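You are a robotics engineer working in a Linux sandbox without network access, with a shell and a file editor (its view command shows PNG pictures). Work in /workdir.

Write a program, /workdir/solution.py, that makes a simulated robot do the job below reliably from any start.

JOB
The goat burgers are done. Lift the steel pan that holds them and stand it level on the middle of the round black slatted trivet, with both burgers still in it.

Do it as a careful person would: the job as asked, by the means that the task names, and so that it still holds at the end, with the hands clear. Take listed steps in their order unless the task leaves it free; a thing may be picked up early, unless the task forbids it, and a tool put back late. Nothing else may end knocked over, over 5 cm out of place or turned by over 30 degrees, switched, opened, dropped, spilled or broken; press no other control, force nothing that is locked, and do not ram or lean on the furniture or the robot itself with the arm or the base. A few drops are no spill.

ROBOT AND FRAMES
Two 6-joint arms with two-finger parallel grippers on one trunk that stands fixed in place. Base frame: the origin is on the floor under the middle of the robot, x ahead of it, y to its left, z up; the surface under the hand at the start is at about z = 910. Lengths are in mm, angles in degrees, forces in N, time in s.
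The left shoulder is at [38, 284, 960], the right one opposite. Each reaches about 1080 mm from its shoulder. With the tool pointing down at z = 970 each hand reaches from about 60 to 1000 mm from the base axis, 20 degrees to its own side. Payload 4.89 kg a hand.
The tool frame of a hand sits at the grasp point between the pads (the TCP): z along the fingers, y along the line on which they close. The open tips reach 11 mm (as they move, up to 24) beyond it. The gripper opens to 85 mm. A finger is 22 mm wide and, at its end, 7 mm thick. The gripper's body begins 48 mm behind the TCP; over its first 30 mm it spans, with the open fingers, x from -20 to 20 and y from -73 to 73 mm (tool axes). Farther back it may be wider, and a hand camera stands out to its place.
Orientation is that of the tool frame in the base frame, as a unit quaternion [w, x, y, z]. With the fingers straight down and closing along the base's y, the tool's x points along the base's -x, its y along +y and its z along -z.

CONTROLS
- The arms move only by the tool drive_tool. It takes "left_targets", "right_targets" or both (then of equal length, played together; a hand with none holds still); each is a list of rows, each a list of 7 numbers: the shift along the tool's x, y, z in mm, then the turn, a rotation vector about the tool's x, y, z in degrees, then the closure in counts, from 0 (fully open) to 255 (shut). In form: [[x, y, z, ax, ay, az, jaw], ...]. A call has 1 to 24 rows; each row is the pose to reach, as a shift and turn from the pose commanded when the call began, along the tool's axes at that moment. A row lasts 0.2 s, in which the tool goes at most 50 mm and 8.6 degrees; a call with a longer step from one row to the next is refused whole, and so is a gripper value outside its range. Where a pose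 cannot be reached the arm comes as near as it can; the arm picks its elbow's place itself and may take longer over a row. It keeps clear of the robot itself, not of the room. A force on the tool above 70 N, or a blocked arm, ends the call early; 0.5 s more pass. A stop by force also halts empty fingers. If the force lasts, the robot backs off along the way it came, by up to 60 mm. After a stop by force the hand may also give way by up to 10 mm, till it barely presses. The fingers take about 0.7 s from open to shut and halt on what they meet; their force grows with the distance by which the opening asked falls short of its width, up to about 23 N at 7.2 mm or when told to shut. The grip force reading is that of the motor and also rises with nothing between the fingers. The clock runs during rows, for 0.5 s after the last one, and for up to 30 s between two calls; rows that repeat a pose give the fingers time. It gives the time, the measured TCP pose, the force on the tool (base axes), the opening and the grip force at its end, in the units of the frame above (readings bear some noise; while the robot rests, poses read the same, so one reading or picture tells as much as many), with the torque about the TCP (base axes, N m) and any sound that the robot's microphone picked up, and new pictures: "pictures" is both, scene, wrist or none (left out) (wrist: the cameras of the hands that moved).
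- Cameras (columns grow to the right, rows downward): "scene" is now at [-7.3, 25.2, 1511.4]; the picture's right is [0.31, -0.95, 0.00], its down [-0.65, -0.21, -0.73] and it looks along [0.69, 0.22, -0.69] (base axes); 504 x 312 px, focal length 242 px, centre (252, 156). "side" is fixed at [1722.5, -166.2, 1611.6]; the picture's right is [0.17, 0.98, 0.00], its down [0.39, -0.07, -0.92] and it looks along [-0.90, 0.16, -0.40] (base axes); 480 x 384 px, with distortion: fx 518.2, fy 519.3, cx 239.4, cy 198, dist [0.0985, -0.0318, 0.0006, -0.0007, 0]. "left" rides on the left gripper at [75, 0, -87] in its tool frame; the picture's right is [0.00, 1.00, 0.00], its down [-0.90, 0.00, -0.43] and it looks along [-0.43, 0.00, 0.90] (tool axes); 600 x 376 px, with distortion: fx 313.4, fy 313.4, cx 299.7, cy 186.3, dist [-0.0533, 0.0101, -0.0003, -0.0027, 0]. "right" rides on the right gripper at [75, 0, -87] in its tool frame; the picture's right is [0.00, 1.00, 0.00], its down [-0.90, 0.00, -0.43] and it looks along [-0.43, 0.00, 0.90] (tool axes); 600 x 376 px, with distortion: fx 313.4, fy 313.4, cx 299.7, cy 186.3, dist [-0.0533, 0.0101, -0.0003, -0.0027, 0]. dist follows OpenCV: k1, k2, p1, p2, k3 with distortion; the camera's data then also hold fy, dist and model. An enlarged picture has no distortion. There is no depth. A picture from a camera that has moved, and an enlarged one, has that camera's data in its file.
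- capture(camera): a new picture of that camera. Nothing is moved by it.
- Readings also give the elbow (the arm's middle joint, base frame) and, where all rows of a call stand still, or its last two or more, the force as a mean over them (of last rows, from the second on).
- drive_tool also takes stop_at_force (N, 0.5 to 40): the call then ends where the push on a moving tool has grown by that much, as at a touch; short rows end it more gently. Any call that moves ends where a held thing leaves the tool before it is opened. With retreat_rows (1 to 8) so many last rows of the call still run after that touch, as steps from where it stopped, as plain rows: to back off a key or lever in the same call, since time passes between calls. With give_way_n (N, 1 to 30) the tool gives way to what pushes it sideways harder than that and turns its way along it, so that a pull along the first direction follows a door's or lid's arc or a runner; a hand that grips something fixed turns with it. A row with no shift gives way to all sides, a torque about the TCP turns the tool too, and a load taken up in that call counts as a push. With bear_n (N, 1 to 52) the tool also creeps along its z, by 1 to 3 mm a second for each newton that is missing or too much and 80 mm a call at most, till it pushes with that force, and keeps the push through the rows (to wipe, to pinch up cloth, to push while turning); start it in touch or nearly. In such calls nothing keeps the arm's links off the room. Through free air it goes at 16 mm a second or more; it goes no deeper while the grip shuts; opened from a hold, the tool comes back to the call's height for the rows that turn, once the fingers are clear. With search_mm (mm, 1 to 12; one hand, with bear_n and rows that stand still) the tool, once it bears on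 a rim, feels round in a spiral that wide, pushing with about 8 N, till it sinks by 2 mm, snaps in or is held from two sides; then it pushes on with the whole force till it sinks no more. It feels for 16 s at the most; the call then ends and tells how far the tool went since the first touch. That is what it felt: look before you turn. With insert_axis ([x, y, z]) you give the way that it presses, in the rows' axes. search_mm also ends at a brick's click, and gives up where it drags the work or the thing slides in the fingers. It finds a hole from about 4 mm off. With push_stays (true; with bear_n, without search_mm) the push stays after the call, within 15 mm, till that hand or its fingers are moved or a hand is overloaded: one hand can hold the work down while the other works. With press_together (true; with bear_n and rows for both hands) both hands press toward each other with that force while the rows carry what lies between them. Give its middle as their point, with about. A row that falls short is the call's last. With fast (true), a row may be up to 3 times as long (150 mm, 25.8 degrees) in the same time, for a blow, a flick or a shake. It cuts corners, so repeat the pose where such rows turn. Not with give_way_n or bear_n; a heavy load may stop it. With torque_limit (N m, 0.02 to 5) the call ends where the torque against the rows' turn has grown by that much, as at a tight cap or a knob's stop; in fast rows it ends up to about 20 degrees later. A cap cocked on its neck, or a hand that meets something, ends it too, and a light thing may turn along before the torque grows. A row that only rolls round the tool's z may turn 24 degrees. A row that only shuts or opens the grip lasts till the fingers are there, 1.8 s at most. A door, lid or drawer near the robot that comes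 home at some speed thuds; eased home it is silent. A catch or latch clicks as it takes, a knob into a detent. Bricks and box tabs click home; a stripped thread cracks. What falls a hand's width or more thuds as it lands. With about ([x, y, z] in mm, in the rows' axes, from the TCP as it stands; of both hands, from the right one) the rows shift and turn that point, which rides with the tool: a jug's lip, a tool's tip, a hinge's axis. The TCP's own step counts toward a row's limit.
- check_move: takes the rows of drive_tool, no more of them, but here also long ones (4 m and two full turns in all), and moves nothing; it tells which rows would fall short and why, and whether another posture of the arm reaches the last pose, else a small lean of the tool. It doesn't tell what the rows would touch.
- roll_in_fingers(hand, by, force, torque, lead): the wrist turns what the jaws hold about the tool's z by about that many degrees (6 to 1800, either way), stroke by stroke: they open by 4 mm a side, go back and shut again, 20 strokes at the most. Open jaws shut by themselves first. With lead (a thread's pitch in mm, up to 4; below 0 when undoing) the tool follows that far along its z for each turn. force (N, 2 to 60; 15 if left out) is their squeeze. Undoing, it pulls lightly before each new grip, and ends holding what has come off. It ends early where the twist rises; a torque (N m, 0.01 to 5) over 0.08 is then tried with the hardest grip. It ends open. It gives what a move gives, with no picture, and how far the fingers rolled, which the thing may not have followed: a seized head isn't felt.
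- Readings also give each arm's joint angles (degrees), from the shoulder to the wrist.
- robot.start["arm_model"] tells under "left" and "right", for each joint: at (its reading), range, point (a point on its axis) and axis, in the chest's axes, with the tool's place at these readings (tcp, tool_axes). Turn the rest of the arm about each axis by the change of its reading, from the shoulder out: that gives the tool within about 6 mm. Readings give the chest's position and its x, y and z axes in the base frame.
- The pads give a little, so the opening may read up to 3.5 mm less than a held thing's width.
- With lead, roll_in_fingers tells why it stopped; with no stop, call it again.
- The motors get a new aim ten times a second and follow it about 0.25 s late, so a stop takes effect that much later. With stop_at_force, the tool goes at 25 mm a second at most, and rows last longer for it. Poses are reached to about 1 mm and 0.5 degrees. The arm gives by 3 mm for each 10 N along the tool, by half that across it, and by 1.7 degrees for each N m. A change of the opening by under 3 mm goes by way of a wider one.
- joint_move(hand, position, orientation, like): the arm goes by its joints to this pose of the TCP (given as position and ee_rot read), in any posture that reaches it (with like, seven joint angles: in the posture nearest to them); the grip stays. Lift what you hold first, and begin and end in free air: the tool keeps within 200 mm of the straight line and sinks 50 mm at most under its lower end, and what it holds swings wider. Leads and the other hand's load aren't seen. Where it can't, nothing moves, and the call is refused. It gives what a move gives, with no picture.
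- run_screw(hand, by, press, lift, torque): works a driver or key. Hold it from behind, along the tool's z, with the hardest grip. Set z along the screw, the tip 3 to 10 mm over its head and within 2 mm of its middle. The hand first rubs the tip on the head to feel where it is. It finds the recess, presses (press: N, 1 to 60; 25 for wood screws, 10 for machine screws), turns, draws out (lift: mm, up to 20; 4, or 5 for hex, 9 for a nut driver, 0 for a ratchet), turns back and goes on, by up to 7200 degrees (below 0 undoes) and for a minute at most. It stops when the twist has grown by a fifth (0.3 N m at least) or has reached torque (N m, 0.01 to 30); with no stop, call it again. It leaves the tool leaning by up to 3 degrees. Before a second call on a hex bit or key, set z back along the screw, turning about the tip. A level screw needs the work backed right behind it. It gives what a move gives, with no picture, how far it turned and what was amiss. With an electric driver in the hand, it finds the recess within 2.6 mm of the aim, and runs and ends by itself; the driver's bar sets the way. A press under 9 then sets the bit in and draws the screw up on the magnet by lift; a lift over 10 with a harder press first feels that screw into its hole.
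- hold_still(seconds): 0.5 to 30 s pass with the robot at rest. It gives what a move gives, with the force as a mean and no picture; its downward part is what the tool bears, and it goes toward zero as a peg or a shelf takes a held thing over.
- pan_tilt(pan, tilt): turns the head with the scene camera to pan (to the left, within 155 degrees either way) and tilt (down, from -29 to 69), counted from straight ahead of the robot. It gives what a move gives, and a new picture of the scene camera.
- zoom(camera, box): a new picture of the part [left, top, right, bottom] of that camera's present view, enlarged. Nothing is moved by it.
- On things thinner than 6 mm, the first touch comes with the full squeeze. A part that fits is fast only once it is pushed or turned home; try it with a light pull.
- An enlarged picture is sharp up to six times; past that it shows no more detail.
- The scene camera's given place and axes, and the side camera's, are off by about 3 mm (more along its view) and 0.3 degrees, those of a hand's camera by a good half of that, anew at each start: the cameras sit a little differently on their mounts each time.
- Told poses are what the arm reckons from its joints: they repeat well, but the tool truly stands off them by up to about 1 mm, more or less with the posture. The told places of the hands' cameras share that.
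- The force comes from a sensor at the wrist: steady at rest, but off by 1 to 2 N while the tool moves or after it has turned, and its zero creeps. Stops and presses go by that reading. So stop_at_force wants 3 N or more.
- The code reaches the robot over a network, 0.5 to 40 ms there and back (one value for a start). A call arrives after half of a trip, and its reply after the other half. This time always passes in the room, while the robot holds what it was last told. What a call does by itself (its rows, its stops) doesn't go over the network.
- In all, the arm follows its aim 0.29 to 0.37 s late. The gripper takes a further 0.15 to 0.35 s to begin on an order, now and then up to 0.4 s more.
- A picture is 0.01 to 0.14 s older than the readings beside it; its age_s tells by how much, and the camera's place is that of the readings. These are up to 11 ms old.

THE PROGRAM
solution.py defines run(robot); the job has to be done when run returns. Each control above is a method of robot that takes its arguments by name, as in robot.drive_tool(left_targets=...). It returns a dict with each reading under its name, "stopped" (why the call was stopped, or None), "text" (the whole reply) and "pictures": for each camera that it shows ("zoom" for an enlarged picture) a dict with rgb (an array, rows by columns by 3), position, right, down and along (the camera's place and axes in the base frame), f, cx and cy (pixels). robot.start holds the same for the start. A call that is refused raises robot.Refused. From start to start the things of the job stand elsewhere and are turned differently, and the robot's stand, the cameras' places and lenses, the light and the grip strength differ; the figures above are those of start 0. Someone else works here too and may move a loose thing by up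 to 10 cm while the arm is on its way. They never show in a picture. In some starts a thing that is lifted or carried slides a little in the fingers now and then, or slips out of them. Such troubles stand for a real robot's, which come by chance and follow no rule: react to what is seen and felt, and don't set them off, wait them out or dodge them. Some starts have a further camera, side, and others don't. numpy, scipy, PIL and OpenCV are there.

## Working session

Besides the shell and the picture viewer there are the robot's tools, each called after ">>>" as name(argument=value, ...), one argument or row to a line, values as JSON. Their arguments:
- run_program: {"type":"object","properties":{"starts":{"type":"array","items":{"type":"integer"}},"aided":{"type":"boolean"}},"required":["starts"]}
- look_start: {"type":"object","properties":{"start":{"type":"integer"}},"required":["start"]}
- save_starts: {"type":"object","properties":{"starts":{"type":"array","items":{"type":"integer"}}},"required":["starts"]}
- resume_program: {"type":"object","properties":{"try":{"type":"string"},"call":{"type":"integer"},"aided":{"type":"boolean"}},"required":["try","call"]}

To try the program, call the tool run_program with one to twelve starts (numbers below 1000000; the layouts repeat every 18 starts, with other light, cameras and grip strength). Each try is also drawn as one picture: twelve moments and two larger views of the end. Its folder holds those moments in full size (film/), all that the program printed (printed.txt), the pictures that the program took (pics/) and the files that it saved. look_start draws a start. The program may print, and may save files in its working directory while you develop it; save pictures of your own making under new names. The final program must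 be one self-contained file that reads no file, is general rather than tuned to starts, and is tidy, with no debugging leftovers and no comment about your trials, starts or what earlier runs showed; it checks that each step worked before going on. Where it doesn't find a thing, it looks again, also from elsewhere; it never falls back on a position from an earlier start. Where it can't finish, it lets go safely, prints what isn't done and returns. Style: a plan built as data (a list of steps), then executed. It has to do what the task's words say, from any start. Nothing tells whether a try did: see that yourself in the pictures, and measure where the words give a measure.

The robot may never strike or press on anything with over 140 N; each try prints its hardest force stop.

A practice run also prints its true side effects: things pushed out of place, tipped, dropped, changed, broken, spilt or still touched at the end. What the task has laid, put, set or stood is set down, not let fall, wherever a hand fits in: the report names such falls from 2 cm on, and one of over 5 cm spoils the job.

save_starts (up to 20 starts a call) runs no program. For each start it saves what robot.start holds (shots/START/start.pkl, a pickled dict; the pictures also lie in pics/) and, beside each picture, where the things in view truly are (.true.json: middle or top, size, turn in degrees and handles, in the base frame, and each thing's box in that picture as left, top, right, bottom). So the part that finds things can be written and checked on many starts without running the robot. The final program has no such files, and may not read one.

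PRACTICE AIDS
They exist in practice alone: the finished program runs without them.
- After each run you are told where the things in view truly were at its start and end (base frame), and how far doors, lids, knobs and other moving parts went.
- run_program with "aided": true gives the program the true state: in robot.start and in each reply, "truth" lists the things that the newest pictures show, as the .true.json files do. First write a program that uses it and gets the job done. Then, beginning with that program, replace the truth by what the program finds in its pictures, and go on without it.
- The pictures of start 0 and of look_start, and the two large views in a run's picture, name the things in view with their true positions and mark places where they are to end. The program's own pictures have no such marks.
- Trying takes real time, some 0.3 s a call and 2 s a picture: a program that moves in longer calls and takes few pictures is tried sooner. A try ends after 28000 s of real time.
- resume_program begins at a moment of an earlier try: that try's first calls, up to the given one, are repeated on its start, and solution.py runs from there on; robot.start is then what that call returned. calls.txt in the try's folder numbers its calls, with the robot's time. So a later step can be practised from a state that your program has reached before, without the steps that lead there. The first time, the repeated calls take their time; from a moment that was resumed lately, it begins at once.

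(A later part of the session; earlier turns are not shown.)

View /workdir/m1.png

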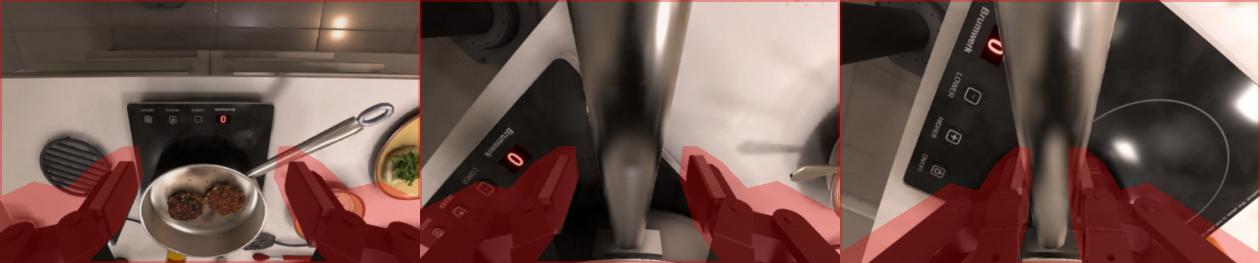

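```bash
cd /workdir && ls && cat mk.sh && cat p1_head.py && cat p2_vision.py
```

```text
__pycache__
body.py
dev.py
dump.py
ev.py
lib0.py
m1.png
m2.png
mk.sh
mont.py
p1_head.py
p2_vision.py
p3_robot.py
p4_dev.py
pics
runs
shots
show.py
sl.sh
solution.py
start0
t.py
t2.py
#!/bin/bash
cd /workdir; cat p1_head.py p2_vision.py p3_robot.py "$@" > solution.py; python -m py_compile solution.py
"""Carry the steel pan with both burgers from the hob to the middle of the trivet.

The pan is too heavy to stay level in one gripper, so the left hand takes the handle and the
right hand the rim opposite it. Pan and trivet are found by fitting their outlines to the
pictures. The job is the list PLAN at the end; each step checks its own result and, where that
is amiss, names the step to go on from.

Poses are 4 x 4 matrices in mm. The pan's frame lies at the middle of its underside, with x
toward the handle and z up.
"""
from collections import namedtuple

import cv2
import numpy as np
from scipy.spatial.transform import Rotation

UP = np.array([0.0, 0.0, 1.0])
HANDS = ("left", "right")

# The things.
COUNTER_Z = 910.0
WORK_AREA = ((280.0, 940.0), (-560.0, 620.0))
RIM_RADIUS, RIM_HEIGHT, RIM_BEAD = 132.4, 69.5, 2.3
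WALL_RADIUS, BASE_RADIUS = 127.0, 120.0
HANDLE_ROOT, HANDLE_ROOT_HEIGHT, HANDLE_END = 130.0, 56.0, 334.0
HANDLE_RISE = np.radians(20.2)
HANDLE_HALF_WIDTHS, HANDLE_HALF_DEPTH = (10.5, 14.5), 7.0
TRIVET_RADIUS, TRIVET_HEIGHT, TRIVET_BAR = 90.0, 18.0, 4.0
BURGER_RADIUS, BURGER_TOP = 42.0, 30.0

# The grips.
HANDLE_REACHES = (205.0, 235.0, 265.0, 295.0)   # from the pan's middle, in order of preference
RIM_LEANS = (22.0, 29.0, 36.0, 43.0)            # of the tool toward its shoulder, for reach
GRIP_DEPTH = 5.0                                # of the TCP under the handle's axis or the rim
FINGERTIP = 24.0
OPENING = {"handle": 66.0, "rim": 38.0}
HELD_GAP = {"handle": (12.0, 34.0), "rim": (1.2, 14.0)}
FIRM_SLIDE, LOST_SLIDE = 13.0, 36.0             # how far the pan has sunk in the fingers

# The moves: heights, then the most mm and degrees in a row.
HOVER, CARRY_CLEARANCE, CARRY_LEG = 100.0, 30.0, 95.0
FREE_PACE, CARRY_PACE, FEEL_PACE = (44.0, 7.5), (22.0, 3.0), (4.0, 1.0)

# What counts as seen, and as done.
PAN_SUPPORT, TRIVET_SUPPORT = 0.6, 0.8
CENTRED, LEVEL = 12.0, 3.0


# ---------------------------------------------------------------- geometry

def unit(v):
    return v / np.linalg.norm(v, axis=-1, keepdims=True)


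def make_pose(position, rotation=np.eye(3)):
    position = np.asarray(position, float)
    pose = np.zeros(np.broadcast_shapes(position.shape[:-1], rotation.shape[:-2]) + (4, 4))
    pose[..., :3, :3], pose[..., :3, 3], pose[..., 3, 3] = rotation, position, 1.0
    return pose


def turn(rotation_vector):
    return Rotation.from_rotvec(rotation_vector, degrees=True).as_matrix()


def level_pose(position, heading):
    return make_pose(position, turn(np.multiply.outer(heading, UP)))


def nudged(pose, shift, rotation_vector=(0.0, 0.0, 0.0)):
    """The pose shifted, and turned about its own origin, along the base axes."""
    return make_pose(pose[..., :3, 3] + shift, turn(rotation_vector) @ pose[..., :3, :3])


def difference(a, b):
    """The shift and rotation vector that nudge pose a into pose b."""
    return b[:3, 3] - a[:3, 3], Rotation.from_matrix(b[:3, :3] @ a[:3, :3].T).as_rotvec(degrees=True)


def between(a, b, part):
    shift, rotation_vector = difference(a, b)
    return nudged(a, shift * part, rotation_vector * part)


def turned(pose, vectors):
    return vectors @ np.swapaxes(pose[..., :3, :3], -1, -2)


def placed(pose, points):
    return turned(pose, points) + pose[..., None, :3, 3]


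def heading_of(pose):
    return np.degrees(np.arctan2(pose[1, 0], pose[0, 0]))


def tilt_of(pose):
    return np.degrees(np.arccos(np.clip(pose[..., 2, 2], -1.0, 1.0)))


def flat_distance(a, b):
    return float(np.hypot(a[0] - b[0], a[1] - b[1]))


def circle(count):
    angles = np.arange(count) * 2 * np.pi / count
    return np.stack([np.cos(angles), np.sin(angles), np.zeros(count)], -1)


def grid(xs, ys, zs):
    return np.stack(np.meshgrid(xs, ys, zs, indexing="ij"), -1).reshape(-1, 3).astype(float)


def handle_axis(reach):
    """The point on the handle's axis at this distance from the pan's middle, in the pan's frame."""
    reach = np.asarray(reach, float)
    return np.stack([reach, 0 * reach, HANDLE_ROOT_HEIGHT + (reach - HANDLE_ROOT) * np.tan(HANDLE_RISE)], -1)


def best_apart(points, scores, count, spacing):
    """Indices of the best-scoring points that lie at least `spacing` from one another."""
    scores, chosen = scores.astype(float), []
    while len(chosen) < count and np.isfinite(scores.max()):
        chosen.append(int(scores.argmax()))
        scores[np.linalg.norm(points - points[chosen[-1]], axis=-1) < spacing] = -np.inf
    return chosen


# ---------------------------------------------------------------- pictures

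def sample(image, pixels):
    """The image's values at these pixels; zero outside it."""
    flat = pixels.reshape(-1, 2).astype(np.float32)
    padded = np.pad(flat, ((0, -len(flat) % 1024), (0, 0))).reshape(-1, 1024, 2)
    values = cv2.remap(image, padded, None, cv2.INTER_LINEAR)
    return values.reshape((-1,) + image.shape[2:])[:len(flat)].reshape(pixels.shape[:-1] + image.shape[2:])


class View:
    """A picture with its camera, which may be `slack` mm off its told place.

    `covers` are polygons, in the base frame, that block the view.
    """

    def __init__(self, picture, slack, covers=()):
        self.slack = slack
        self.position = np.array(picture["position"], float)
        self.axes = np.array([picture["right"], picture["down"], picture["along"]], float)
        self.focal = np.array([picture["f"], picture.get("fy", picture["f"])])
        self.centre = np.array([picture["cx"], picture["cy"]]) - 0.5
        self.distortion = picture.get("dist")
        self.rgb = cv2.GaussianBlur(np.asarray(picture["rgb"], np.float32), (0, 0), 0.7)
        self.log_grey = np.log(self.rgb.mean(-1) + 8.0)
        dx, dy = (cv2.Sobel(self.rgb, cv2.CV_32F, *order, scale=1 / 8) for order in ((1, 0), (0, 1)))
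        xx, yy, xy = (dx * dx).mean(-1), (dy * dy).mean(-1), (dx * dy).mean(-1)
        size = np.sqrt(xx + yy) + 1e-3
        self.clear = np.pad(np.ones_like(size[3:-3, 3:-3]), 3)
        for cover in covers:
            cv2.fillPoly(self.clear, [self.project(cover).astype(np.int32)], 0.0)
        self._edges = {0: np.dstack([xx - yy, 2 * xy]) * (self.clear / (size * (size + 12.0)))[..., None]}

    def edges(self, blur=0.0):
        """Edge strength (0 to 1) as a vector at twice the angle of the edge's normal."""
        blur = round(blur)
        if blur not in self._edges:
            self._edges[blur] = cv2.GaussianBlur(self._edges[0], (0, 0), blur)
        return self._edges[blur]

    def project(self, points):
        local = (points - self.position) @ self.axes.T
        depth = np.maximum(local[..., 2], 1e-3)
        x, y = np.clip(local[..., 0] / depth, -4, 4), np.clip(local[..., 1] / depth, -4, 4)
        if self.distortion is not None:
            k1, k2, p1, p2, k3 = self.distortion
            r2 = x * x + y * y
            gain = 1 + r2 * (k1 + r2 * (k2 + r2 * k3))
            x, y = (x * gain + 2 * p1 * x * y + p2 * (r2 + 2 * x * x),
                    y * gain + 2 * p2 * x * y + p1 * (r2 + 2 * y * y))
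        return np.stack([x, y], -1) * self.focal + self.centre

    def shows(self, pixels):
        return sample(self.clear, pixels) > 0.5


def finger_outlines(tool, gap):
    """The two fingers as a hand's own camera has them in its way."""
    outline = np.array([[11, 0, 24], [11, 9, 24], [13, 16, 4], [13, 19, -16], [20, 28, -20],
                        [20, 62, -75], [20, 0, -75], [-11, 0, -15], [-11, 0, 24]]) + (0, gap / 2 - 1, 0)
    return [placed(tool, outline * (1, side, 1)) for side in (-1, 1)]


# ---------------------------------------------------------------- finding the pan

Ribs = namedtuple("Ribs", "middle along wide deep")


def rim_ribs(count):
    """Oval cross-sections of the rim: their middles, the way the tube runs, and their half axes."""
    out = circle(count)
    return Ribs(out * RIM_RADIUS + UP * RIM_HEIGHT, np.cross(UP, out), out * RIM_BEAD,
                np.tile(UP * RIM_BEAD, (count, 1)))


def handle_ribs(count):
    reach = np.linspace(HANDLE_ROOT + 12, HANDLE_END - 8, count)
    along = np.tile([np.cos(HANDLE_RISE), 0.0, np.sin(HANDLE_RISE)], (count, 1))
    across = np.array([0.0, 1.0, 0.0])
    half_width = np.interp(reach, (HANDLE_ROOT, HANDLE_END), HANDLE_HALF_WIDTHS)
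    return Ribs(handle_axis(reach), along, np.outer(half_width, across), np.cross(along, across) * HANDLE_HALF_DEPTH)


def pan_ribs(on_rim, on_handle):
    return Ribs(*map(np.vstack, zip(rim_ribs(on_rim), handle_ribs(on_handle))))


def rib_outline(view, poses, ribs):
    """Each rib in the picture: its pixel, the normal to the tube, its half width, and pixels per mm."""
    middle, along = placed(poses, ribs.middle), turned(poses, ribs.along)
    side = unit(np.cross(along, middle - view.position))
    half = np.hypot((turned(poses, ribs.wide) * side).sum(-1), (turned(poses, ribs.deep) * side).sum(-1))
    pixel = view.project(middle)
    normal = unit((view.project(middle + along) - pixel)[..., ::-1] * (1, -1) + 1e-9)
    scale = np.abs(((view.project(middle + side) - pixel) * normal).sum(-1)) + 1e-3
    return pixel, normal, half * scale, scale


def rib_edges(edges, pixel, normal, half):
    """How strongly the picture has an edge along either side of each rib."""
    doubled = np.stack([normal[..., 0] ** 2 - normal[..., 1] ** 2, 2 * normal[..., 0] * normal[..., 1]], -1)
    return [(sample(edges, pixel + side * normal * half[..., None]) * doubled).sum(-1) for side in (-1, 1)]


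def match_scores(views, poses, ribs, blur_mm):
    """For each pose, how well the ribs lie on the edges of all views, these blurred by blur_mm."""
    scores = np.zeros(len(poses))
    typical = np.median(poses[:, :3, 3], axis=0) + UP * RIM_HEIGHT
    for view in views:
        edges = view.edges(blur_mm * view.focal[0] / np.linalg.norm(typical - view.position))
        for first in range(0, len(poses), 2000):
            pixel, normal, half, _ = rib_outline(view, poses[first:first + 2000], ribs)
            strength = sum(rib_edges(edges, pixel, normal, half))
            scores[first:first + 2000] += (strength / (np.abs(strength) + 0.5)).mean(-1)
    return scores


def refine_pan(views, pose, level):
    """Pull the pan's outline onto the nearest edges; each camera may shift within its slack."""
    ribs = pan_ribs(90, 36)
    free = np.eye(6)[[0, 1, 2, 5] if level else slice(None)]
    prior = np.concatenate([np.full(len(free), 0.02)] + [np.full(3, 20 / v.slack ** 2) for v in views])
    offsets = np.zeros((len(views), 3))
    for reach in (9, 7, 5, 4, 3, 2.5, 2.5):
        steps = np.linspace(-reach, reach, 41)
        lhs, rhs = np.diag(prior), -prior * np.concatenate([np.zeros(len(free)), offsets.ravel()])
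        for k, view in enumerate(views):
            seen = nudged(pose, offsets[k])
            pixel, normal, half, scale = rib_outline(view, seen, ribs)
            tried = pixel + (steps[:, None] * scale)[..., None] * normal
            a, b = np.maximum(rib_edges(view.edges(0.3 * np.median(scale)), tried, normal, half), 0)
            strength = (a + b + 2 * np.sqrt(a * b)) * (1 - 0.3 * (steps[:, None] / reach) ** 2) / 4
            miss = steps[strength.argmax(0)]
            weight = 2 * strength.max(0) * view.shows(pixel) / (1 + (2.5 * miss / reach) ** 2)
            moved = view.project(placed(nudged(seen, free[:, :3] * 0.1, free[:, 3:] * 0.1), ribs.middle))
            slope = np.zeros((len(prior), len(miss)))
            slope[:len(free)] = ((moved - pixel) * normal).sum(-1) / (0.1 * scale)
            slope[len(free) + 3 * k:][:3] = slope[:3]
            lhs, rhs = lhs + (slope * weight) @ slope.T, rhs + (slope * weight) @ miss
        change = np.linalg.solve(lhs, rhs)
        step = change[:len(free)] @ free
        pose, offsets = nudged(pose, step[:3], step[3:]), offsets + change[len(free):].reshape(-1, 3)
    return pose, offsets


def pan_support(views, pose, offsets):
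    """The share of the rim and of the handle that the pictures confirm, as their geometric mean."""
    shares = []
    for ribs in (rim_ribs(90), handle_ribs(36)):
        confirmed = shown = 0
        for view, offset in zip(views, offsets):
            pixel, normal, half, scale = rib_outline(view, nudged(pose, offset), ribs)
            tried = pixel + (np.linspace(-1, 1, 5)[:, None] * scale)[..., None] * normal
            a, b = (side.max(0) for side in rib_edges(view.edges(), tried, normal, half))
            confirmed += (np.clip((a + b + 2 * np.minimum(a, b)) / 1.6, 0, 1) * view.shows(pixel)).sum()
            shown += view.shows(pixel).sum()
        shares.append(confirmed / max(shown, len(ribs.middle)))
    return float(np.sqrt(np.prod(shares)))


def fit_pan(views, guesses, level=False):
    """The best fit of the pan near any of the guesses, and its support."""
    ribs, random = pan_ribs(30, 12), np.random.default_rng(0)
    landmarks = np.array([handle_axis(HANDLE_END), [-100.0, 80.0, RIM_HEIGHT], [-100.0, -80.0, RIM_HEIGHT]])
    spread = np.array([0.0, 0.0, 0.25]) if level else np.array([0.4, 0.4, 0.25])
    poses = guesses
    for blur, count in ((9, 30), (7, 24), (5, 16), (4, 10), (3, 5)):
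        scores = match_scores(views, poses, ribs, blur)
        best = poses[best_apart(placed(poses, landmarks).reshape(-1, 9), scores, count, 4 * blur)]
        noise = random.normal(size=(len(best) * 40, 6)) * 0.7 * blur
        poses = np.concatenate([best, nudged(np.repeat(best, 40, 0), noise[:, :3], noise[:, 3:] * spread)])
    fits = [refine_pan(views, pose, level) for pose in best]
    return max(((pose, pan_support(views, pose, offsets)) for pose, offsets in fits), key=lambda fit: fit[1])


def guesses_anywhere(views):
    """Level poses of every heading at the places in the work area that look most like the rim."""
    places = grid(np.arange(*WORK_AREA[0], 12), np.arange(*WORK_AREA[1], 12), COUNTER_Z + np.arange(0, 101, 20))
    scores = match_scores(views, make_pose(places), rim_ribs(20), 7)
    places = places[best_apart(places, scores, 20, 25)]
    return level_pose(places[:, None], np.arange(0.0, 360.0, 3.0)).reshape(-1, 4, 4)


def guesses_about(pose, pivot, shift, swing):
    """The pose, and many that are swung about the pivot and shifted by about that much."""
    noise = np.random.default_rng(0).normal(size=(8000, 6)) * np.linspace(0, 1.3, 8000)[:, None]
    moves = nudged(make_pose(pivot), noise[:, :3] * shift, noise[:, 3:] * swing)
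    return moves @ make_pose(-pivot) @ pose


def count_burgers(view, pan):
    """How many burger-sized patches of dark red-brown lie in the pan."""
    span = np.arange(-120.0, 121.0, 2.0)
    points = grid(span, span, [BURGER_TOP])
    inside = np.hypot(points[:, 0], points[:, 1]) < RIM_RADIUS - 8
    colour = np.log(sample(view.rgb, view.project(placed(pan, points))) + 8.0)
    redness = colour[:, 0] - colour[:, 1:].mean(-1)
    meat = (inside & (redness > np.percentile(redness[inside], 20) + 0.2)).astype(np.float32)
    disc = cv2.getStructuringElement(cv2.MORPH_ELLIPSE, (int(0.8 * BURGER_RADIUS),) * 2).astype(np.float32)
    cover = cv2.filter2D(meat.reshape(len(span), -1), -1, disc / disc.sum(), borderType=cv2.BORDER_CONSTANT).ravel()
    return int((cover[best_apart(points, cover, 2, 1.7 * BURGER_RADIUS)] > 0.4).sum())


# ---------------------------------------------------------------- finding the trivet

def hidden_by_pan(view, pan, points):
    """Which points the pan's bowl hides from the camera."""
    to_pan = np.linalg.inv(pan)
    eye, local = placed(to_pan, view.position[None])[0], placed(to_pan, points)
    hidden = np.zeros(points.shape[:-1], bool)
    for height, radius in ((0.0, BASE_RADIUS), (RIM_HEIGHT / 3, WALL_RADIUS), (RIM_HEIGHT, RIM_RADIUS)):
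        crossing = eye + (local - eye) * ((height - eye[2]) / (local[..., 2] - eye[2]))[..., None]
        hidden |= np.hypot(crossing[..., 0], crossing[..., 1]) < radius + 7
    return hidden


def ring_contrast(view, tops, gap, pan):
    """Round each place: how much darker it is `gap` inside the trivet's outline than outside, and where that shows."""
    out = circle(60)
    bar = tops[:, None] + out * (TRIVET_RADIUS - TRIVET_BAR) - UP * TRIVET_BAR
    side = unit(np.cross(bar - view.position, np.cross(UP, out)))
    inner, outer = view.project(bar + side * (TRIVET_BAR - gap)), view.project(bar + side * (TRIVET_BAR + gap))
    visible = view.shows(inner) & view.shows(outer) & ~hidden_by_pan(view, pan, bar)
    return (sample(view.log_grey, outer) - sample(view.log_grey, inner)) * visible, visible


def slat_strength(view, top, pan):
    """The depth, in log brightness, of the strongest slat-like stripes on the visible part of the disc."""
    span = np.arange(-75.0, 76.0, 3.0)
    points = grid(span, span, [0.0])
    points = top + points[np.linalg.norm(points, axis=-1) < TRIVET_RADIUS - 14]
    points = points[view.shows(view.project(points)) & ~hidden_by_pan(view, pan, points)]
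    if len(points) < 300:
        return 0.0
    grey = sample(view.log_grey, view.project(points))
    waves = (circle(120)[:60, None] * 2 * np.pi / np.arange(17.0, 28.0)[:, None]).reshape(-1, 3)
    return float(2 * np.abs(np.exp(1j * waves @ points.T) @ (grey - grey.mean())).max() / len(points))


def fit_trivet(view, area, pan, least_arc=0.35):
    """The middle of the top of the best dark disc of the trivet's size in the area, and its support.

    The support is the share of its visible outline, or of `least_arc` of it, that the picture confirms.
    """
    tops = grid(np.arange(*area[0], 5), np.arange(*area[1], 5), [COUNTER_Z + TRIVET_HEIGHT])
    contrast, visible = ring_contrast(view, tops, 4.5, pan)
    scores = (np.clip(contrast, -0.4, 0.4) - 0.15 * visible).sum(-1)
    fits = []
    for top in tops[best_apart(tops, scores, 4, 25)]:
        for step, gap in ((1.2, 2.5), (0.4, 1.5)):
            near = top + grid(np.arange(-5, 6) * step, np.arange(-5, 6) * step, [0.0])
            contrast, visible = ring_contrast(view, near, gap, pan)
            top = near[(np.tanh(contrast) * visible.all(0)).sum(-1).argmax()]
        contrast, visible = ring_contrast(view, top[None], 3.0, pan)
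        fits.append((top, float(np.clip(contrast / 0.2, -1, 1).sum() / max(visible.sum(), least_arc * visible.size))))
    return max(fits, key=lambda fit: fit[1])
```

```bash
cd /workdir && cat p3_robot.py && cat p4_dev.py && cat sl.sh ev.py show.py
```

```text
# ---------------------------------------------------------------- the robot

class Setback(Exception):
    """A step did not work; `resume` names the step to go on from, if not the plan's own choice."""

    def __init__(self, reason, resume=None):
        super().__init__(reason)
        self.resume = resume


def row_parts(moves, pace, eased=True):
    """Fractions of the way, one a row, that keep every (from, to) move within the pace."""
    rows = max(np.linalg.norm(amount) / most for a, b in moves for amount, most in zip(difference(a, b), pace))
    count = max(2, int(np.ceil(rows * (1.5 if eased else 1.0))))
    parts = np.arange(1, count + 1) / count
    return parts * parts * (3 - 2 * parts) if eased else parts


class Rig:
    """The robot's controls in terms of base-frame poses, with its latest readings."""

    def __init__(self, robot):
        self.robot = robot
        self.readings = dict(robot.start)
        self.scene = View(robot.start["pictures"]["scene"], 5.0)
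        self.aim = {hand: self.pose(hand) for hand in HANDS}
        self.opening = {hand: 85.0 for hand in HANDS}

    def pose(self, hand):
        w, x, y, z = self.readings[hand + "_ee_rot"]
        return make_pose(self.readings[hand + "_position"], Rotation.from_quat([x, y, z, w]).as_matrix())

    def gap(self, hand):
        return self.readings[hand + "_finger_gap"]

    def load(self, hand):
        return -self.readings[hand + "_ft_force"][2]

    def rows(self, hand, poses):
        axes, jaw = self.aim[hand][:3, :3], round(255 * (1 - self.opening[hand] / 85.0))
        return [(np.array(difference(self.aim[hand], pose)) @ axes).ravel().tolist() + [jaw] for pose in poses]

    def reaches(self, hand, poses):
        return "fall short" not in self.robot.check_move(**{hand + "_targets": self.rows(hand, poses)})["text"]

    def follow(self, paths, **options):
        """Drive each hand along its poses, one a row. Returns why the move was stopped, or None."""
        for first in range(0, max(map(len, paths.values())), 24):
            pieces = {hand: path[first:first + 24] for hand, path in paths.items()}
            targets = {hand + "_targets": self.rows(hand, piece) for hand, piece in pieces.items()}
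            self.readings.update(self.robot.drive_tool(**targets, **options))
            stopped = self.readings["stopped"]
            for hand, piece in pieces.items():
                self.aim[hand] = self.stopping_point(hand, piece) if stopped else piece[-1]
            if stopped:
                return stopped
        return None

    def stopping_point(self, hand, path):
        """The pose on the path that the hand got to."""
        passed = [between(a, b, part) for a, b in zip([self.aim[hand]] + path, path) for part in np.linspace(0, 1, 21)]
        reached = self.pose(hand)[:3, 3]
        return min(passed, key=lambda pose: np.linalg.norm(pose[:3, 3] - reached))

    def move(self, goals, pace=FREE_PACE, **options):
        """Move empty hands straight to their goals."""
        if not goals:
            return None
        for hand in goals:
            shift, rotation_vector = difference(self.aim[hand], self.pose(hand))
            self.aim[hand] = nudged(self.aim[hand], shift) if np.linalg.norm(rotation_vector) < 1.2 else self.pose(hand)
        parts = row_parts([(self.aim[hand], goal) for hand, goal in goals.items()], pace, eased=not options)
        return self.follow({hand: [between(self.aim[hand], goal, part) for part in parts]
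                            for hand, goal in goals.items()}, **options)

    def set_fingers(self, openings):
        if openings:
            self.opening.update(openings)
            self.follow({hand: [self.aim[hand]] * 2 for hand in openings})

    def turn_head(self, pan, tilt):
        self.scene = View(self.robot.pan_tilt(pan=pan, tilt=tilt)["pictures"]["scene"], 5.0)
        return self.scene

    def hand_view(self, hand):
        return View(self.robot.capture(camera=hand)["pictures"][hand], 2.0)

    def close_up(self, middle, radius):
        """An enlarged scene picture of what lies within the radius of a point."""
        size = np.array(self.scene.rgb.shape[1::-1])
        pixels = self.scene.project(middle + circle(16) * radius)
        low = np.clip(pixels.min(0), 0, size - 60)
        high = np.clip(pixels.max(0), low + 60, size)
        return View(self.robot.zoom(camera="scene", box=[int(v) for v in (*low, *high)])["pictures"]["zoom"], 5.0)


# ---------------------------------------------------------------- the job

def tool_pose(position, fingers, camera_side):
    z = unit(fingers)
    x = unit(camera_side - z * (camera_side @ z))
    return make_pose(position, np.column_stack([x, np.cross(z, x), z]))


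def pan_shift(a, b):
    """How far the handle's middle or the far rim lie apart in two poses of the pan."""
    points = np.array([handle_axis(HANDLE_REACHES[0]), [-WALL_RADIUS, 0.0, RIM_HEIGHT]])
    return float(np.linalg.norm(placed(a, points) - placed(b, points), axis=-1).max())


def area_about(point, reach):
    return [(point[axis] - reach, point[axis] + reach + 1) for axis in (0, 1)]


class Job:
    """What is known of the pan and the trivet, and the moves that the steps are made of."""

    def __init__(self, robot):
        self.rig = Rig(robot)
        self.pan = None                 # its pose as last seen
        self.home = None                # its pose on the hob
        self.trivet = None              # the middle of its top as last seen
        self.scene_error = np.zeros(3)  # of the scene camera, at the trivet
        self.part = {}                  # hand -> "handle" or "rim"
        self.holding = set()

    def free_hands(self):
        return [hand for hand in HANDS if hand not in self.holding]

    # Looking.

    def lookouts(self):
        """Sets of views of the counter: first from where the hands are, then from elsewhere."""
        for head, x, y in ((0, None, None), (0, 380, 260), (15, 560, 380), (-10, 480, 160)):
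            if x is not None:
                self.raise_hands(COUNTER_Z + 300)
                self.rig.move({hand: tool_pose([x, y if hand == "left" else -y, COUNTER_Z + 400], -UP, -np.eye(3)[0])
                               for hand in self.free_hands()})
            yield [self.rig.turn_head(head, 45)] + [self.rig.hand_view(hand) for hand in HANDS]

    def pan_views(self):
        middle = placed(self.pan, np.array([[70.0, 0.0, RIM_HEIGHT]]))[0]
        return [self.rig.close_up(middle, 290)] + [self.rig.hand_view(hand) for hand in HANDS]

    def see_pan(self, views=None):
        """Fit the pan afresh: where it is expected, else shifted or tipped. Tells whether it was seen."""
        views = views or self.pan_views()
        pose, offsets = refine_pan(views, self.pan, level=False)
        support = pan_support(views, pose, offsets)
        if support < PAN_SUPPORT + 0.15 or pan_shift(pose, self.pan) > 4 or len(self.holding) < 2:
            searches = [(self.rig.pose(hand)[:3, 3], 6.0, 8.0) for hand in self.holding]
            if not self.holding:
                searches = [(self.pan[:3, 3], np.array([55.0, 55.0, 2.0]), np.array([0.5, 0.5, 10.0])),
                            (self.pan[:3, 3], 35.0, 9.0)]
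            for pivot, shift, swing in searches:
                other, other_support = fit_pan(views, guesses_about(self.pan, pivot, shift, swing))
                if other_support > support + 0.02:
                    pose, support = other, other_support
        if support >= PAN_SUPPORT:
            self.pan = pose
        return support >= PAN_SUPPORT

    def see_trivet(self, reach=130):
        """Fit the trivet afresh round its last place. Tells whether it was seen."""
        view = self.rig.close_up(self.trivet, reach + TRIVET_RADIUS)
        top, support = fit_trivet(view, area_about(self.trivet, reach), nudged(self.pan, self.scene_error))
        if support >= TRIVET_SUPPORT:
            self.trivet = top - self.scene_error
        return support >= TRIVET_SUPPORT

    # Gripping.

    def grasp_choices(self, hand):
        """Tool poses, best first, in which this hand takes its part of the pan."""
        if self.part[hand] == "handle":
            poses = [self.pan @ tool_pose(handle_axis(reach) - UP * GRIP_DEPTH, -UP, np.eye(3)[0])
                     for reach in HANDLE_REACHES]
            return [pose for pose in poses if pose[2, 3] - FINGERTIP > self.home[2, 3] + 4] or poses[-1:]
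        shoulder = np.array([38.0, 284.0 if hand == "left" else -284.0, 960.0])
        inward = np.eye(3)[1] * np.copysign(1.0, (shoulder - self.pan[:3, 3]) @ self.pan[:3, 1])
        return [self.pan @ tool_pose([-WALL_RADIUS, 0.0, RIM_HEIGHT - GRIP_DEPTH],
                                     -UP - inward * np.tan(np.radians(lean)), inward) for lean in RIM_LEANS]

    def above(self, pose, height=HOVER):
        return nudged(pose, self.pan[:3, 2] * height)

    def grasps(self):
        """For each free hand, the best grasp that it reaches with room to spare."""
        chosen = {}
        for hand in self.free_hands():
            chosen[hand] = next((pose for pose in self.grasp_choices(hand) if self.rig.reaches(
                hand, [nudged(self.above(pose), 30 * unit(pose[:3, 3] * (1, 1, 0))), self.above(pose), pose])), None)
            if chosen[hand] is None:
                raise Setback(f"the {hand} hand cannot reach the pan's {self.part[hand]}")
        return chosen

    def slide(self, hand):
        """How far the pan hangs lower in this hand's fingers than it should."""
        tcp = (np.linalg.inv(self.pan) @ self.rig.pose(hand))[:3, 3]
        return tcp[2] + GRIP_DEPTH - (handle_axis(tcp[0])[2] if self.part[hand] == "handle" else RIM_HEIGHT)

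    def pinches(self, hand):
        least, most = HELD_GAP[self.part[hand]]
        return least < self.rig.gap(hand) < most

    def raise_hands(self, height):
        self.rig.move({hand: nudged(self.rig.aim[hand], UP * (height - self.rig.aim[hand][2, 3]))
                       for hand in self.free_hands() if self.rig.aim[hand][2, 3] < height - 5})

    def release(self, hands):
        """Open these hands and draw them up off the pan."""
        hands = sorted(hands)
        self.rig.set_fingers({hand: OPENING[self.part[hand]] for hand in hands})
        self.holding -= set(hands)
        self.rig.move({hand: self.above(self.rig.aim[hand]) for hand in hands}, CARRY_PACE)

    def check_hold(self):
        """See how the pan hangs, and withdraw any hand that has lost it."""
        lost = [hand for hand in self.holding if not self.pinches(hand)]
        if not lost:
            self.see_pan()
            lost = [hand for hand in self.holding if self.slide(hand) > LOST_SLIDE]
        if lost:
            self.release(lost)
            raise Setback(f"the pan is out of the {' and the '.join(sorted(lost))} hand", "find pan")

    # Carrying.

    def move_pan(self, goal, pace=CARRY_PACE, **options):
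        """Move the hands that hold the pan as one body, so that the pan goes straight to the goal."""
        start, before = self.pan, dict(self.rig.aim)
        grips = {hand: np.linalg.inv(start) @ before[hand] for hand in sorted(self.holding)}
        parts = row_parts([(start @ grip, goal @ grip) for grip in grips.values()], pace, eased=not options)
        stopped = self.rig.follow({hand: [between(start, goal, part) @ grip for part in parts]
                                   for hand, grip in grips.items()}, **options)
        hand = min(grips)
        self.pan = self.rig.aim[hand] @ np.linalg.inv(grips[hand])
        return stopped

    def carried(self, place, heading):
        return level_pose([place[0], place[1], self.home[2, 3] + CARRY_CLEARANCE], heading)

    def over_home(self):
        return self.carried(self.home[:3, 3], heading_of(self.home))

    def over_trivet(self):
        """Over the trivet, with the handle along the counter on the side of the hand that holds it."""
        return self.carried(self.trivet, 105.0 if self.part["left"] == "handle" else -105.0)

    def hold_level(self):
        """Bring the pan level to the carrying height, where it is."""
        for _ in range(4):
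            goal = self.carried(self.pan[:3, 3], heading_of(self.pan))
            if self.pan[2, 3] > goal[2, 3] - 7 and tilt_of(self.pan) < LEVEL:
                return
            self.move_pan(goal, (9.0, 2.0))
            self.check_hold()
        raise Setback("the pan does not come up level", "put down")

    def carry_leg(self, goal):
        """Carry the pan one leg toward the goal. Tells whether that was the last."""
        self.hold_level()
        legs = max(1, int(np.ceil(flat_distance(self.pan[:3, 3], goal[:3, 3]) / CARRY_LEG)))
        stopped = self.move_pan(between(self.pan, goal, 1 / legs))
        self.check_hold()
        if stopped:
            raise Setback(f"the carry was stopped ({stopped})", "lift")
        return legs == 1

    def carry_to(self, goal):
        if not any(self.carry_leg(goal) for _ in range(12)):
            raise Setback("the pan does not follow the hands", "put down")

    def lower(self, surface):
        """Lower the pan by feel until what is under it, at about this height, bears it."""
        if self.pan[2, 3] > surface + 30:
            self.move_pan(nudged(self.pan, UP * (surface + 18 - self.pan[2, 3])), (14.0, 2.0))
            self.check_hold()
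        borne = {hand: self.rig.load(hand) for hand in self.holding}
        self.move_pan(level_pose([*self.pan[:2, 3], surface - 12], heading_of(self.pan)), (2.5, 1.0), stop_at_force=5)
        for _ in range(10):
            relief = {hand: borne[hand] - self.rig.load(hand) for hand in self.holding if self.pinches(hand)}
            bearing = [hand for hand in sorted(relief) if relief[hand] < 5.0]
            if not bearing or sum(relief.values()) > 25.0:
                return True
            self.rig.follow({hand: [nudged(self.rig.aim[hand], -1.2 * UP)] * 2 for hand in bearing})
        return False


# ---------------------------------------------------------------- the steps

def find_pan(job):
    """Find the pan, near where it last was or anywhere, and share it out between the hands."""
    if job.pan is None or not job.see_pan():
        for views in job.lookouts():
            pose, support = fit_pan(views, guesses_anywhere(views))
            if support >= PAN_SUPPORT:
                job.pan = pose
            if job.pan is not None and job.see_pan():
                break
        else:
            raise Setback("the pan is not to be seen")
    if job.home is None:
        job.home = job.pan
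    if not job.holding:
        job.part = dict(zip(HANDS, ("handle", "rim") if job.pan[1, 0] >= 0 else ("rim", "handle")))


def find_trivet(job):
    """Find the trivet, then look at it from a hand as well, which tells the scene camera's error."""
    if job.trivet is not None:
        return
    for views in job.lookouts():
        top, support = max((fit_trivet(view, WORK_AREA, job.pan) for view in views), key=lambda fit: fit[1])
        if support < TRIVET_SUPPORT:
            continue
        hand = "right" if top[1] < job.pan[1, 3] else "left"
        job.rig.move({hand: tool_pose(top + (-40.0, 0.0, 270.0), -UP, -np.eye(3)[0])})
        close, close_support = fit_trivet(job.rig.hand_view(hand), area_about(top, 130), job.pan)
        far, far_support = fit_trivet(job.rig.close_up(top, 220), area_about(top, 130), job.pan)
        if min(close_support, far_support) >= TRIVET_SUPPORT and flat_distance(close, far) < 25:
            job.trivet = 0.6 * close + 0.4 * far
            job.scene_error = far - job.trivet
            return
    raise Setback("the trivet is not to be seen")


def hover(job):
    """Bring the free hands over their grasps, and follow the pan if it has been moved meanwhile."""
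    for _ in range(4):
        expected = job.pan
        goals = {hand: job.above(pose) for hand, pose in job.grasps().items()}
        job.raise_hands(min(goal[2, 3] for goal in goals.values()))
        job.rig.opening.update({hand: OPENING[job.part[hand]] for hand in goals})
        job.rig.move(goals)
        if not job.see_pan():
            raise Setback("the pan is no longer where it was")
        if pan_shift(expected, job.pan) < 10:
            return
    raise Setback("the pan does not keep still")


def grip(job):
    """Lower the open fingers round the handle and the rim by feel, look once more, and shut them."""
    expected, grasps = job.pan, job.grasps()
    stopped = job.rig.move(grasps, FEEL_PACE, stop_at_force=8)
    short = max(np.linalg.norm(difference(job.rig.pose(hand), pose)[0]) for hand, pose in grasps.items())
    if (stopped and short > 5) or not job.see_pan() or pan_shift(expected, job.pan) > 12:
        job.release(grasps)
        raise Setback("the fingers did not come round the pan")
    if not job.holding and tilt_of(expected) < LEVEL and abs(expected[2, 3] - job.home[2, 3]) < 12:
        job.home = expected
    job.rig.set_fingers({hand: 0.0 for hand in grasps})
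    if not all(job.pinches(hand) for hand in grasps):
        job.release(grasps)
        raise Setback("the fingers did not shut on the pan")
    job.holding |= set(grasps)


def lift(job):
    job.hold_level()


def carry(job):
    """Carry the pan in legs until it hangs over the trivet, watching the grips and the trivet."""
    for _ in range(24):
        place = job.pan[:3, 3]
        if (max(map(job.slide, HANDS)) > FIRM_SLIDE
                and flat_distance(place, job.home[:3, 3]) < flat_distance(place, job.trivet)):
            job.carry_to(job.over_home())
            raise Setback("the pan has slid in the fingers", "put down")
        arrived = job.carry_leg(job.over_trivet())
        seen = job.see_trivet()
        if arrived and seen and flat_distance(job.pan[:3, 3], job.trivet) < 4:
            return
        while arrived and not seen:
            at_home = job.carry_leg(job.over_home())
            seen = job.see_trivet(220)
            if at_home and not seen:
                job.trivet = None
                raise Setback("the trivet is no longer where it was", "put down")
    raise Setback("the pan does not come to hang over the trivet")


def set_down(job):
    if not job.lower(job.trivet[2]):
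        raise Setback("the trivet does not take the pan's weight")
    job.see_pan()
    if abs(job.pan[2, 3] - job.trivet[2]) > 9 or flat_distance(job.pan[:3, 3], job.trivet) > CENTRED:
        job.check_hold()
        raise Setback("the pan did not come to rest on the trivet's middle")


def let_go(job):
    job.release(job.holding)
    job.raise_hands(job.pan[2, 3] + 260)


def check(job):
    """With the hands clear, see that the pan stands level on the trivet's middle with both burgers."""
    views = job.pan_views()
    if not job.see_pan(views):
        raise Setback("the pan is not to be seen on the trivet")
    off, tilt = flat_distance(job.pan[:3, 3], job.trivet), tilt_of(job.pan)
    if off > CENTRED or tilt > LEVEL or abs(job.pan[2, 3] - job.trivet[2]) > 10:
        raise Setback(f"the pan stands {off:.0f} mm off the trivet's middle, tilted by {tilt:.0f} degrees")
    if max(count_burgers(view, job.pan) for view in views) < 2:
        raise Setback("two burgers are not to be seen in the pan", "check")
    print(f"Done: the pan stands level on the trivet, {off:.0f} mm from its middle, with both burgers in it.")


def put_down(job):
    """Stand the pan, if held, back on the hob or else on what is under it, and take the hands clear."""
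    if len(job.holding) == 2:
        try:
            job.carry_to(job.over_home())
            if job.lower(job.home[2, 3]):
                job.release(job.holding)
        except Setback as setback:
            print(f"While putting the pan back, {setback}.")
    for _ in range(2):
        for hand in sorted(job.holding):
            drop = job.rig.aim[hand][2, 3] - COUNTER_Z - RIM_HEIGHT + GRIP_DEPTH
            job.rig.move({hand: nudged(job.rig.aim[hand], -UP * drop)}, FEEL_PACE, stop_at_force=4)
    job.release(job.holding)


# ---------------------------------------------------------------- the plan

Step = namedtuple("Step", "name action else_from setbacks")

PLAN = [
    Step("put down", put_down, "put down", 1),
    Step("find pan", find_pan, "put down", 2),
    Step("find trivet", find_trivet, "put down", 2),
    Step("hover", hover, "find pan", 3),
    Step("grip", grip, "find pan", 5),
    Step("lift", lift, "put down", 5),
    Step("carry", carry, "put down", 7),
    Step("set down", set_down, "lift", 4),
    Step("let go", let_go, "let go", 1),
    Step("check", check, "find pan", 2),
]


def execute(plan, job):
    """Run the steps in order, going back after a setback. Returns what could not be done, or None."""
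    names = [step.name for step in plan]
    allowed = {step.name: step.setbacks for step in plan}
    index = 0
    while index < len(plan):
        step = plan[index]
        try:
            step.action(job)
            index += 1
        except (Setback, job.rig.robot.Refused) as setback:
            allowed[step.name] -= 1
            if allowed[step.name] < 0:
                return f"at the step '{step.name}', {setback}"
            index = names.index(getattr(setback, "resume", None) or step.else_from)
            print(f"At the step '{step.name}', {setback}; going on from '{names[index]}'.")
    return None


def run(robot):
    job = Job(robot)
    failure = execute(PLAN, job)
    if failure:
        put_down(job)
        job.raise_hands(COUNTER_Z + 280)
        print(f"Not done: the pan is not known to stand level on the trivet with both burgers; {failure}.")

# ======== development wrapper
import pickle as _pk, time as _tm
np.set_printoptions(precision=1,suppress=True,linewidth=200)
_L=open('log.txt','w')
def _log(*a): print(*a,file=_L,flush=True)
_W={'n':0}
def _pp(P): return f"{P[:3,3]} h{heading_of(P):.1f} t{tilt_of(P):.1f}"
class _Spy:
    def __init__(s,r): s._r=r; s.start=r.start; s.Refused=r.Refused
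    def __getattr__(s,n):
        def f(**k):
            r=getattr(s._r,n)(**k)
            for t in (r.get('truth') or []):
                if t['name']=='saute pan': _W['pan']=t
                if t['name']=='trivet': _W['T']=np.array([*(t.get('top') or t['centre'])[:2],928.])
            if n=='drive_tool':
                _log('   t',r['time_s'],' | '.join(f"{h[0]} {r[h+'_position']} F{r[h+'_ft_force']} g{r[h+'_finger_gap']}/{r[h+'_finger_force']:.0f}" for h in HANDS))
                for l in r['text'].split('\n'):
                    if not l.startswith(('left_','right_','time','chest','head')) and 'allow' not in l: _log('    !',l[:200])
            return r
        return f
_vi=View.__init__
def _vinit(s,p,k): _vi(s,p,k); s.pic=p
View.__init__=_vinit
_sp=Job.see_pan
def _see(s,views=None):
    views=views or s.pan_views(); a=s.pan; t=_tm.process_time(); ok=_sp(s,views); t=_tm.process_time()-t; _W['n']+=1
    _pk.dump(dict(pics=[(v.pic,v.slack) for v in views],prior=a,pan=s.pan,holding=set(s.holding),tcp={h:s.rig.pose(h) for h in HANDS},truth=_W.get('pan')),open(f"s{_W['n']:02d}_pan.pkl",'wb'))
    T=_W.get('pan')
    _log(f"  pan#{_W['n']}",ok,_pp(s.pan),'moved %.1f'%pan_shift(a,s.pan),'sup %.2f'%pan_support(views,*refine_pan(views,s.pan,False)),'slide',[round(float(s.slide(h)),1) for h in sorted(s.holding)],'%.1fs'%t,
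       *(['ERR',placed(s.pan,np.array([[122.5,0,74.3]]))[0]-T['centre'],T['yaw'],T['tilt']] if T else []))
    return ok
Job.see_pan=_see
_ft=fit_trivet
def fit_trivet(view,area,pan=None):
    r=_ft(view,area,pan); _W['n']+=1
    _pk.dump(dict(pic=view.pic,area=area,pan=pan,res=r,truth=_W.get('T')),open(f"s{_W['n']:02d}_trivet.pkl",'wb'))
    _log(f"  trivet#{_W['n']}",r[0],'%.2f'%r[1]); return r
def _wrap(st):
    def f(job):
        _log('STEP',st.name)
        try: st.action(job)
        except Exception as e: _log('SETBACK',repr(e)); raise
    return st._replace(action=f)
PLAN=[_wrap(s) for s in PLAN]
_run=run
def run(robot): _run(_Spy(robot))
#!/bin/bash
sed -E 's/ +/ /g; s/True //; s/\.[0-9]([],])/\1/g; s/, /,/g' | cut -c1-${1:-150}
exec(open('p1_head.py').read()+open('p2_vision.py').read())
import pickle,glob,time,sys
np.set_printoptions(precision=1,suppress=True,linewidth=200)
def draw(views,pan=None,top=None):
    out=[]
    for v in views:
        a=np.zeros((384,600,3),np.uint8); h,w=v.rgb.shape[:2]; a[:h,:w]=v.rgb[...,::-1]
        if pan is not None:
            p,n,hf,_=rib_outline(v,pan,pan_ribs(60,20))
            for s in(-1,1):
                for q in p+s*n*hf[:,None]: cv2.circle(a,tuple(int(round(x)) for x in q),1,(0,255,0),-1)
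        if top is not None:
            for q in v.project(top+circle(40)*90): cv2.circle(a,tuple(int(round(x)) for x in q),1,(255,0,255),-1)
        out.append(a)
    return np.hstack(out)
def tp(W):
    t=W['pan']; P=level_pose(np.array([*t['centre'][:2],t['centre'][2]-74.2]),float(t['yaw'])); return nudged(P,-P[:3,0]*122.5)
def vs(r): return [View(p,5 if c=='scene' else 2) for c,p in r['pictures'].items() if c!='side']
from ev import *
ims=[]
for f in sys.argv[1:]:
    x=pickle.load(open(f,'rb')); ims.append(draw([View(*p) for p in x['pics']],x['pan'])[:376])
a=np.vstack(ims); a=np.hstack([a[:,:504],a[:,600:]])
cv2.imwrite('m1.png',cv2.resize(a,None,fx=.8,fy=.8,interpolation=cv2.INTER_AREA))
```

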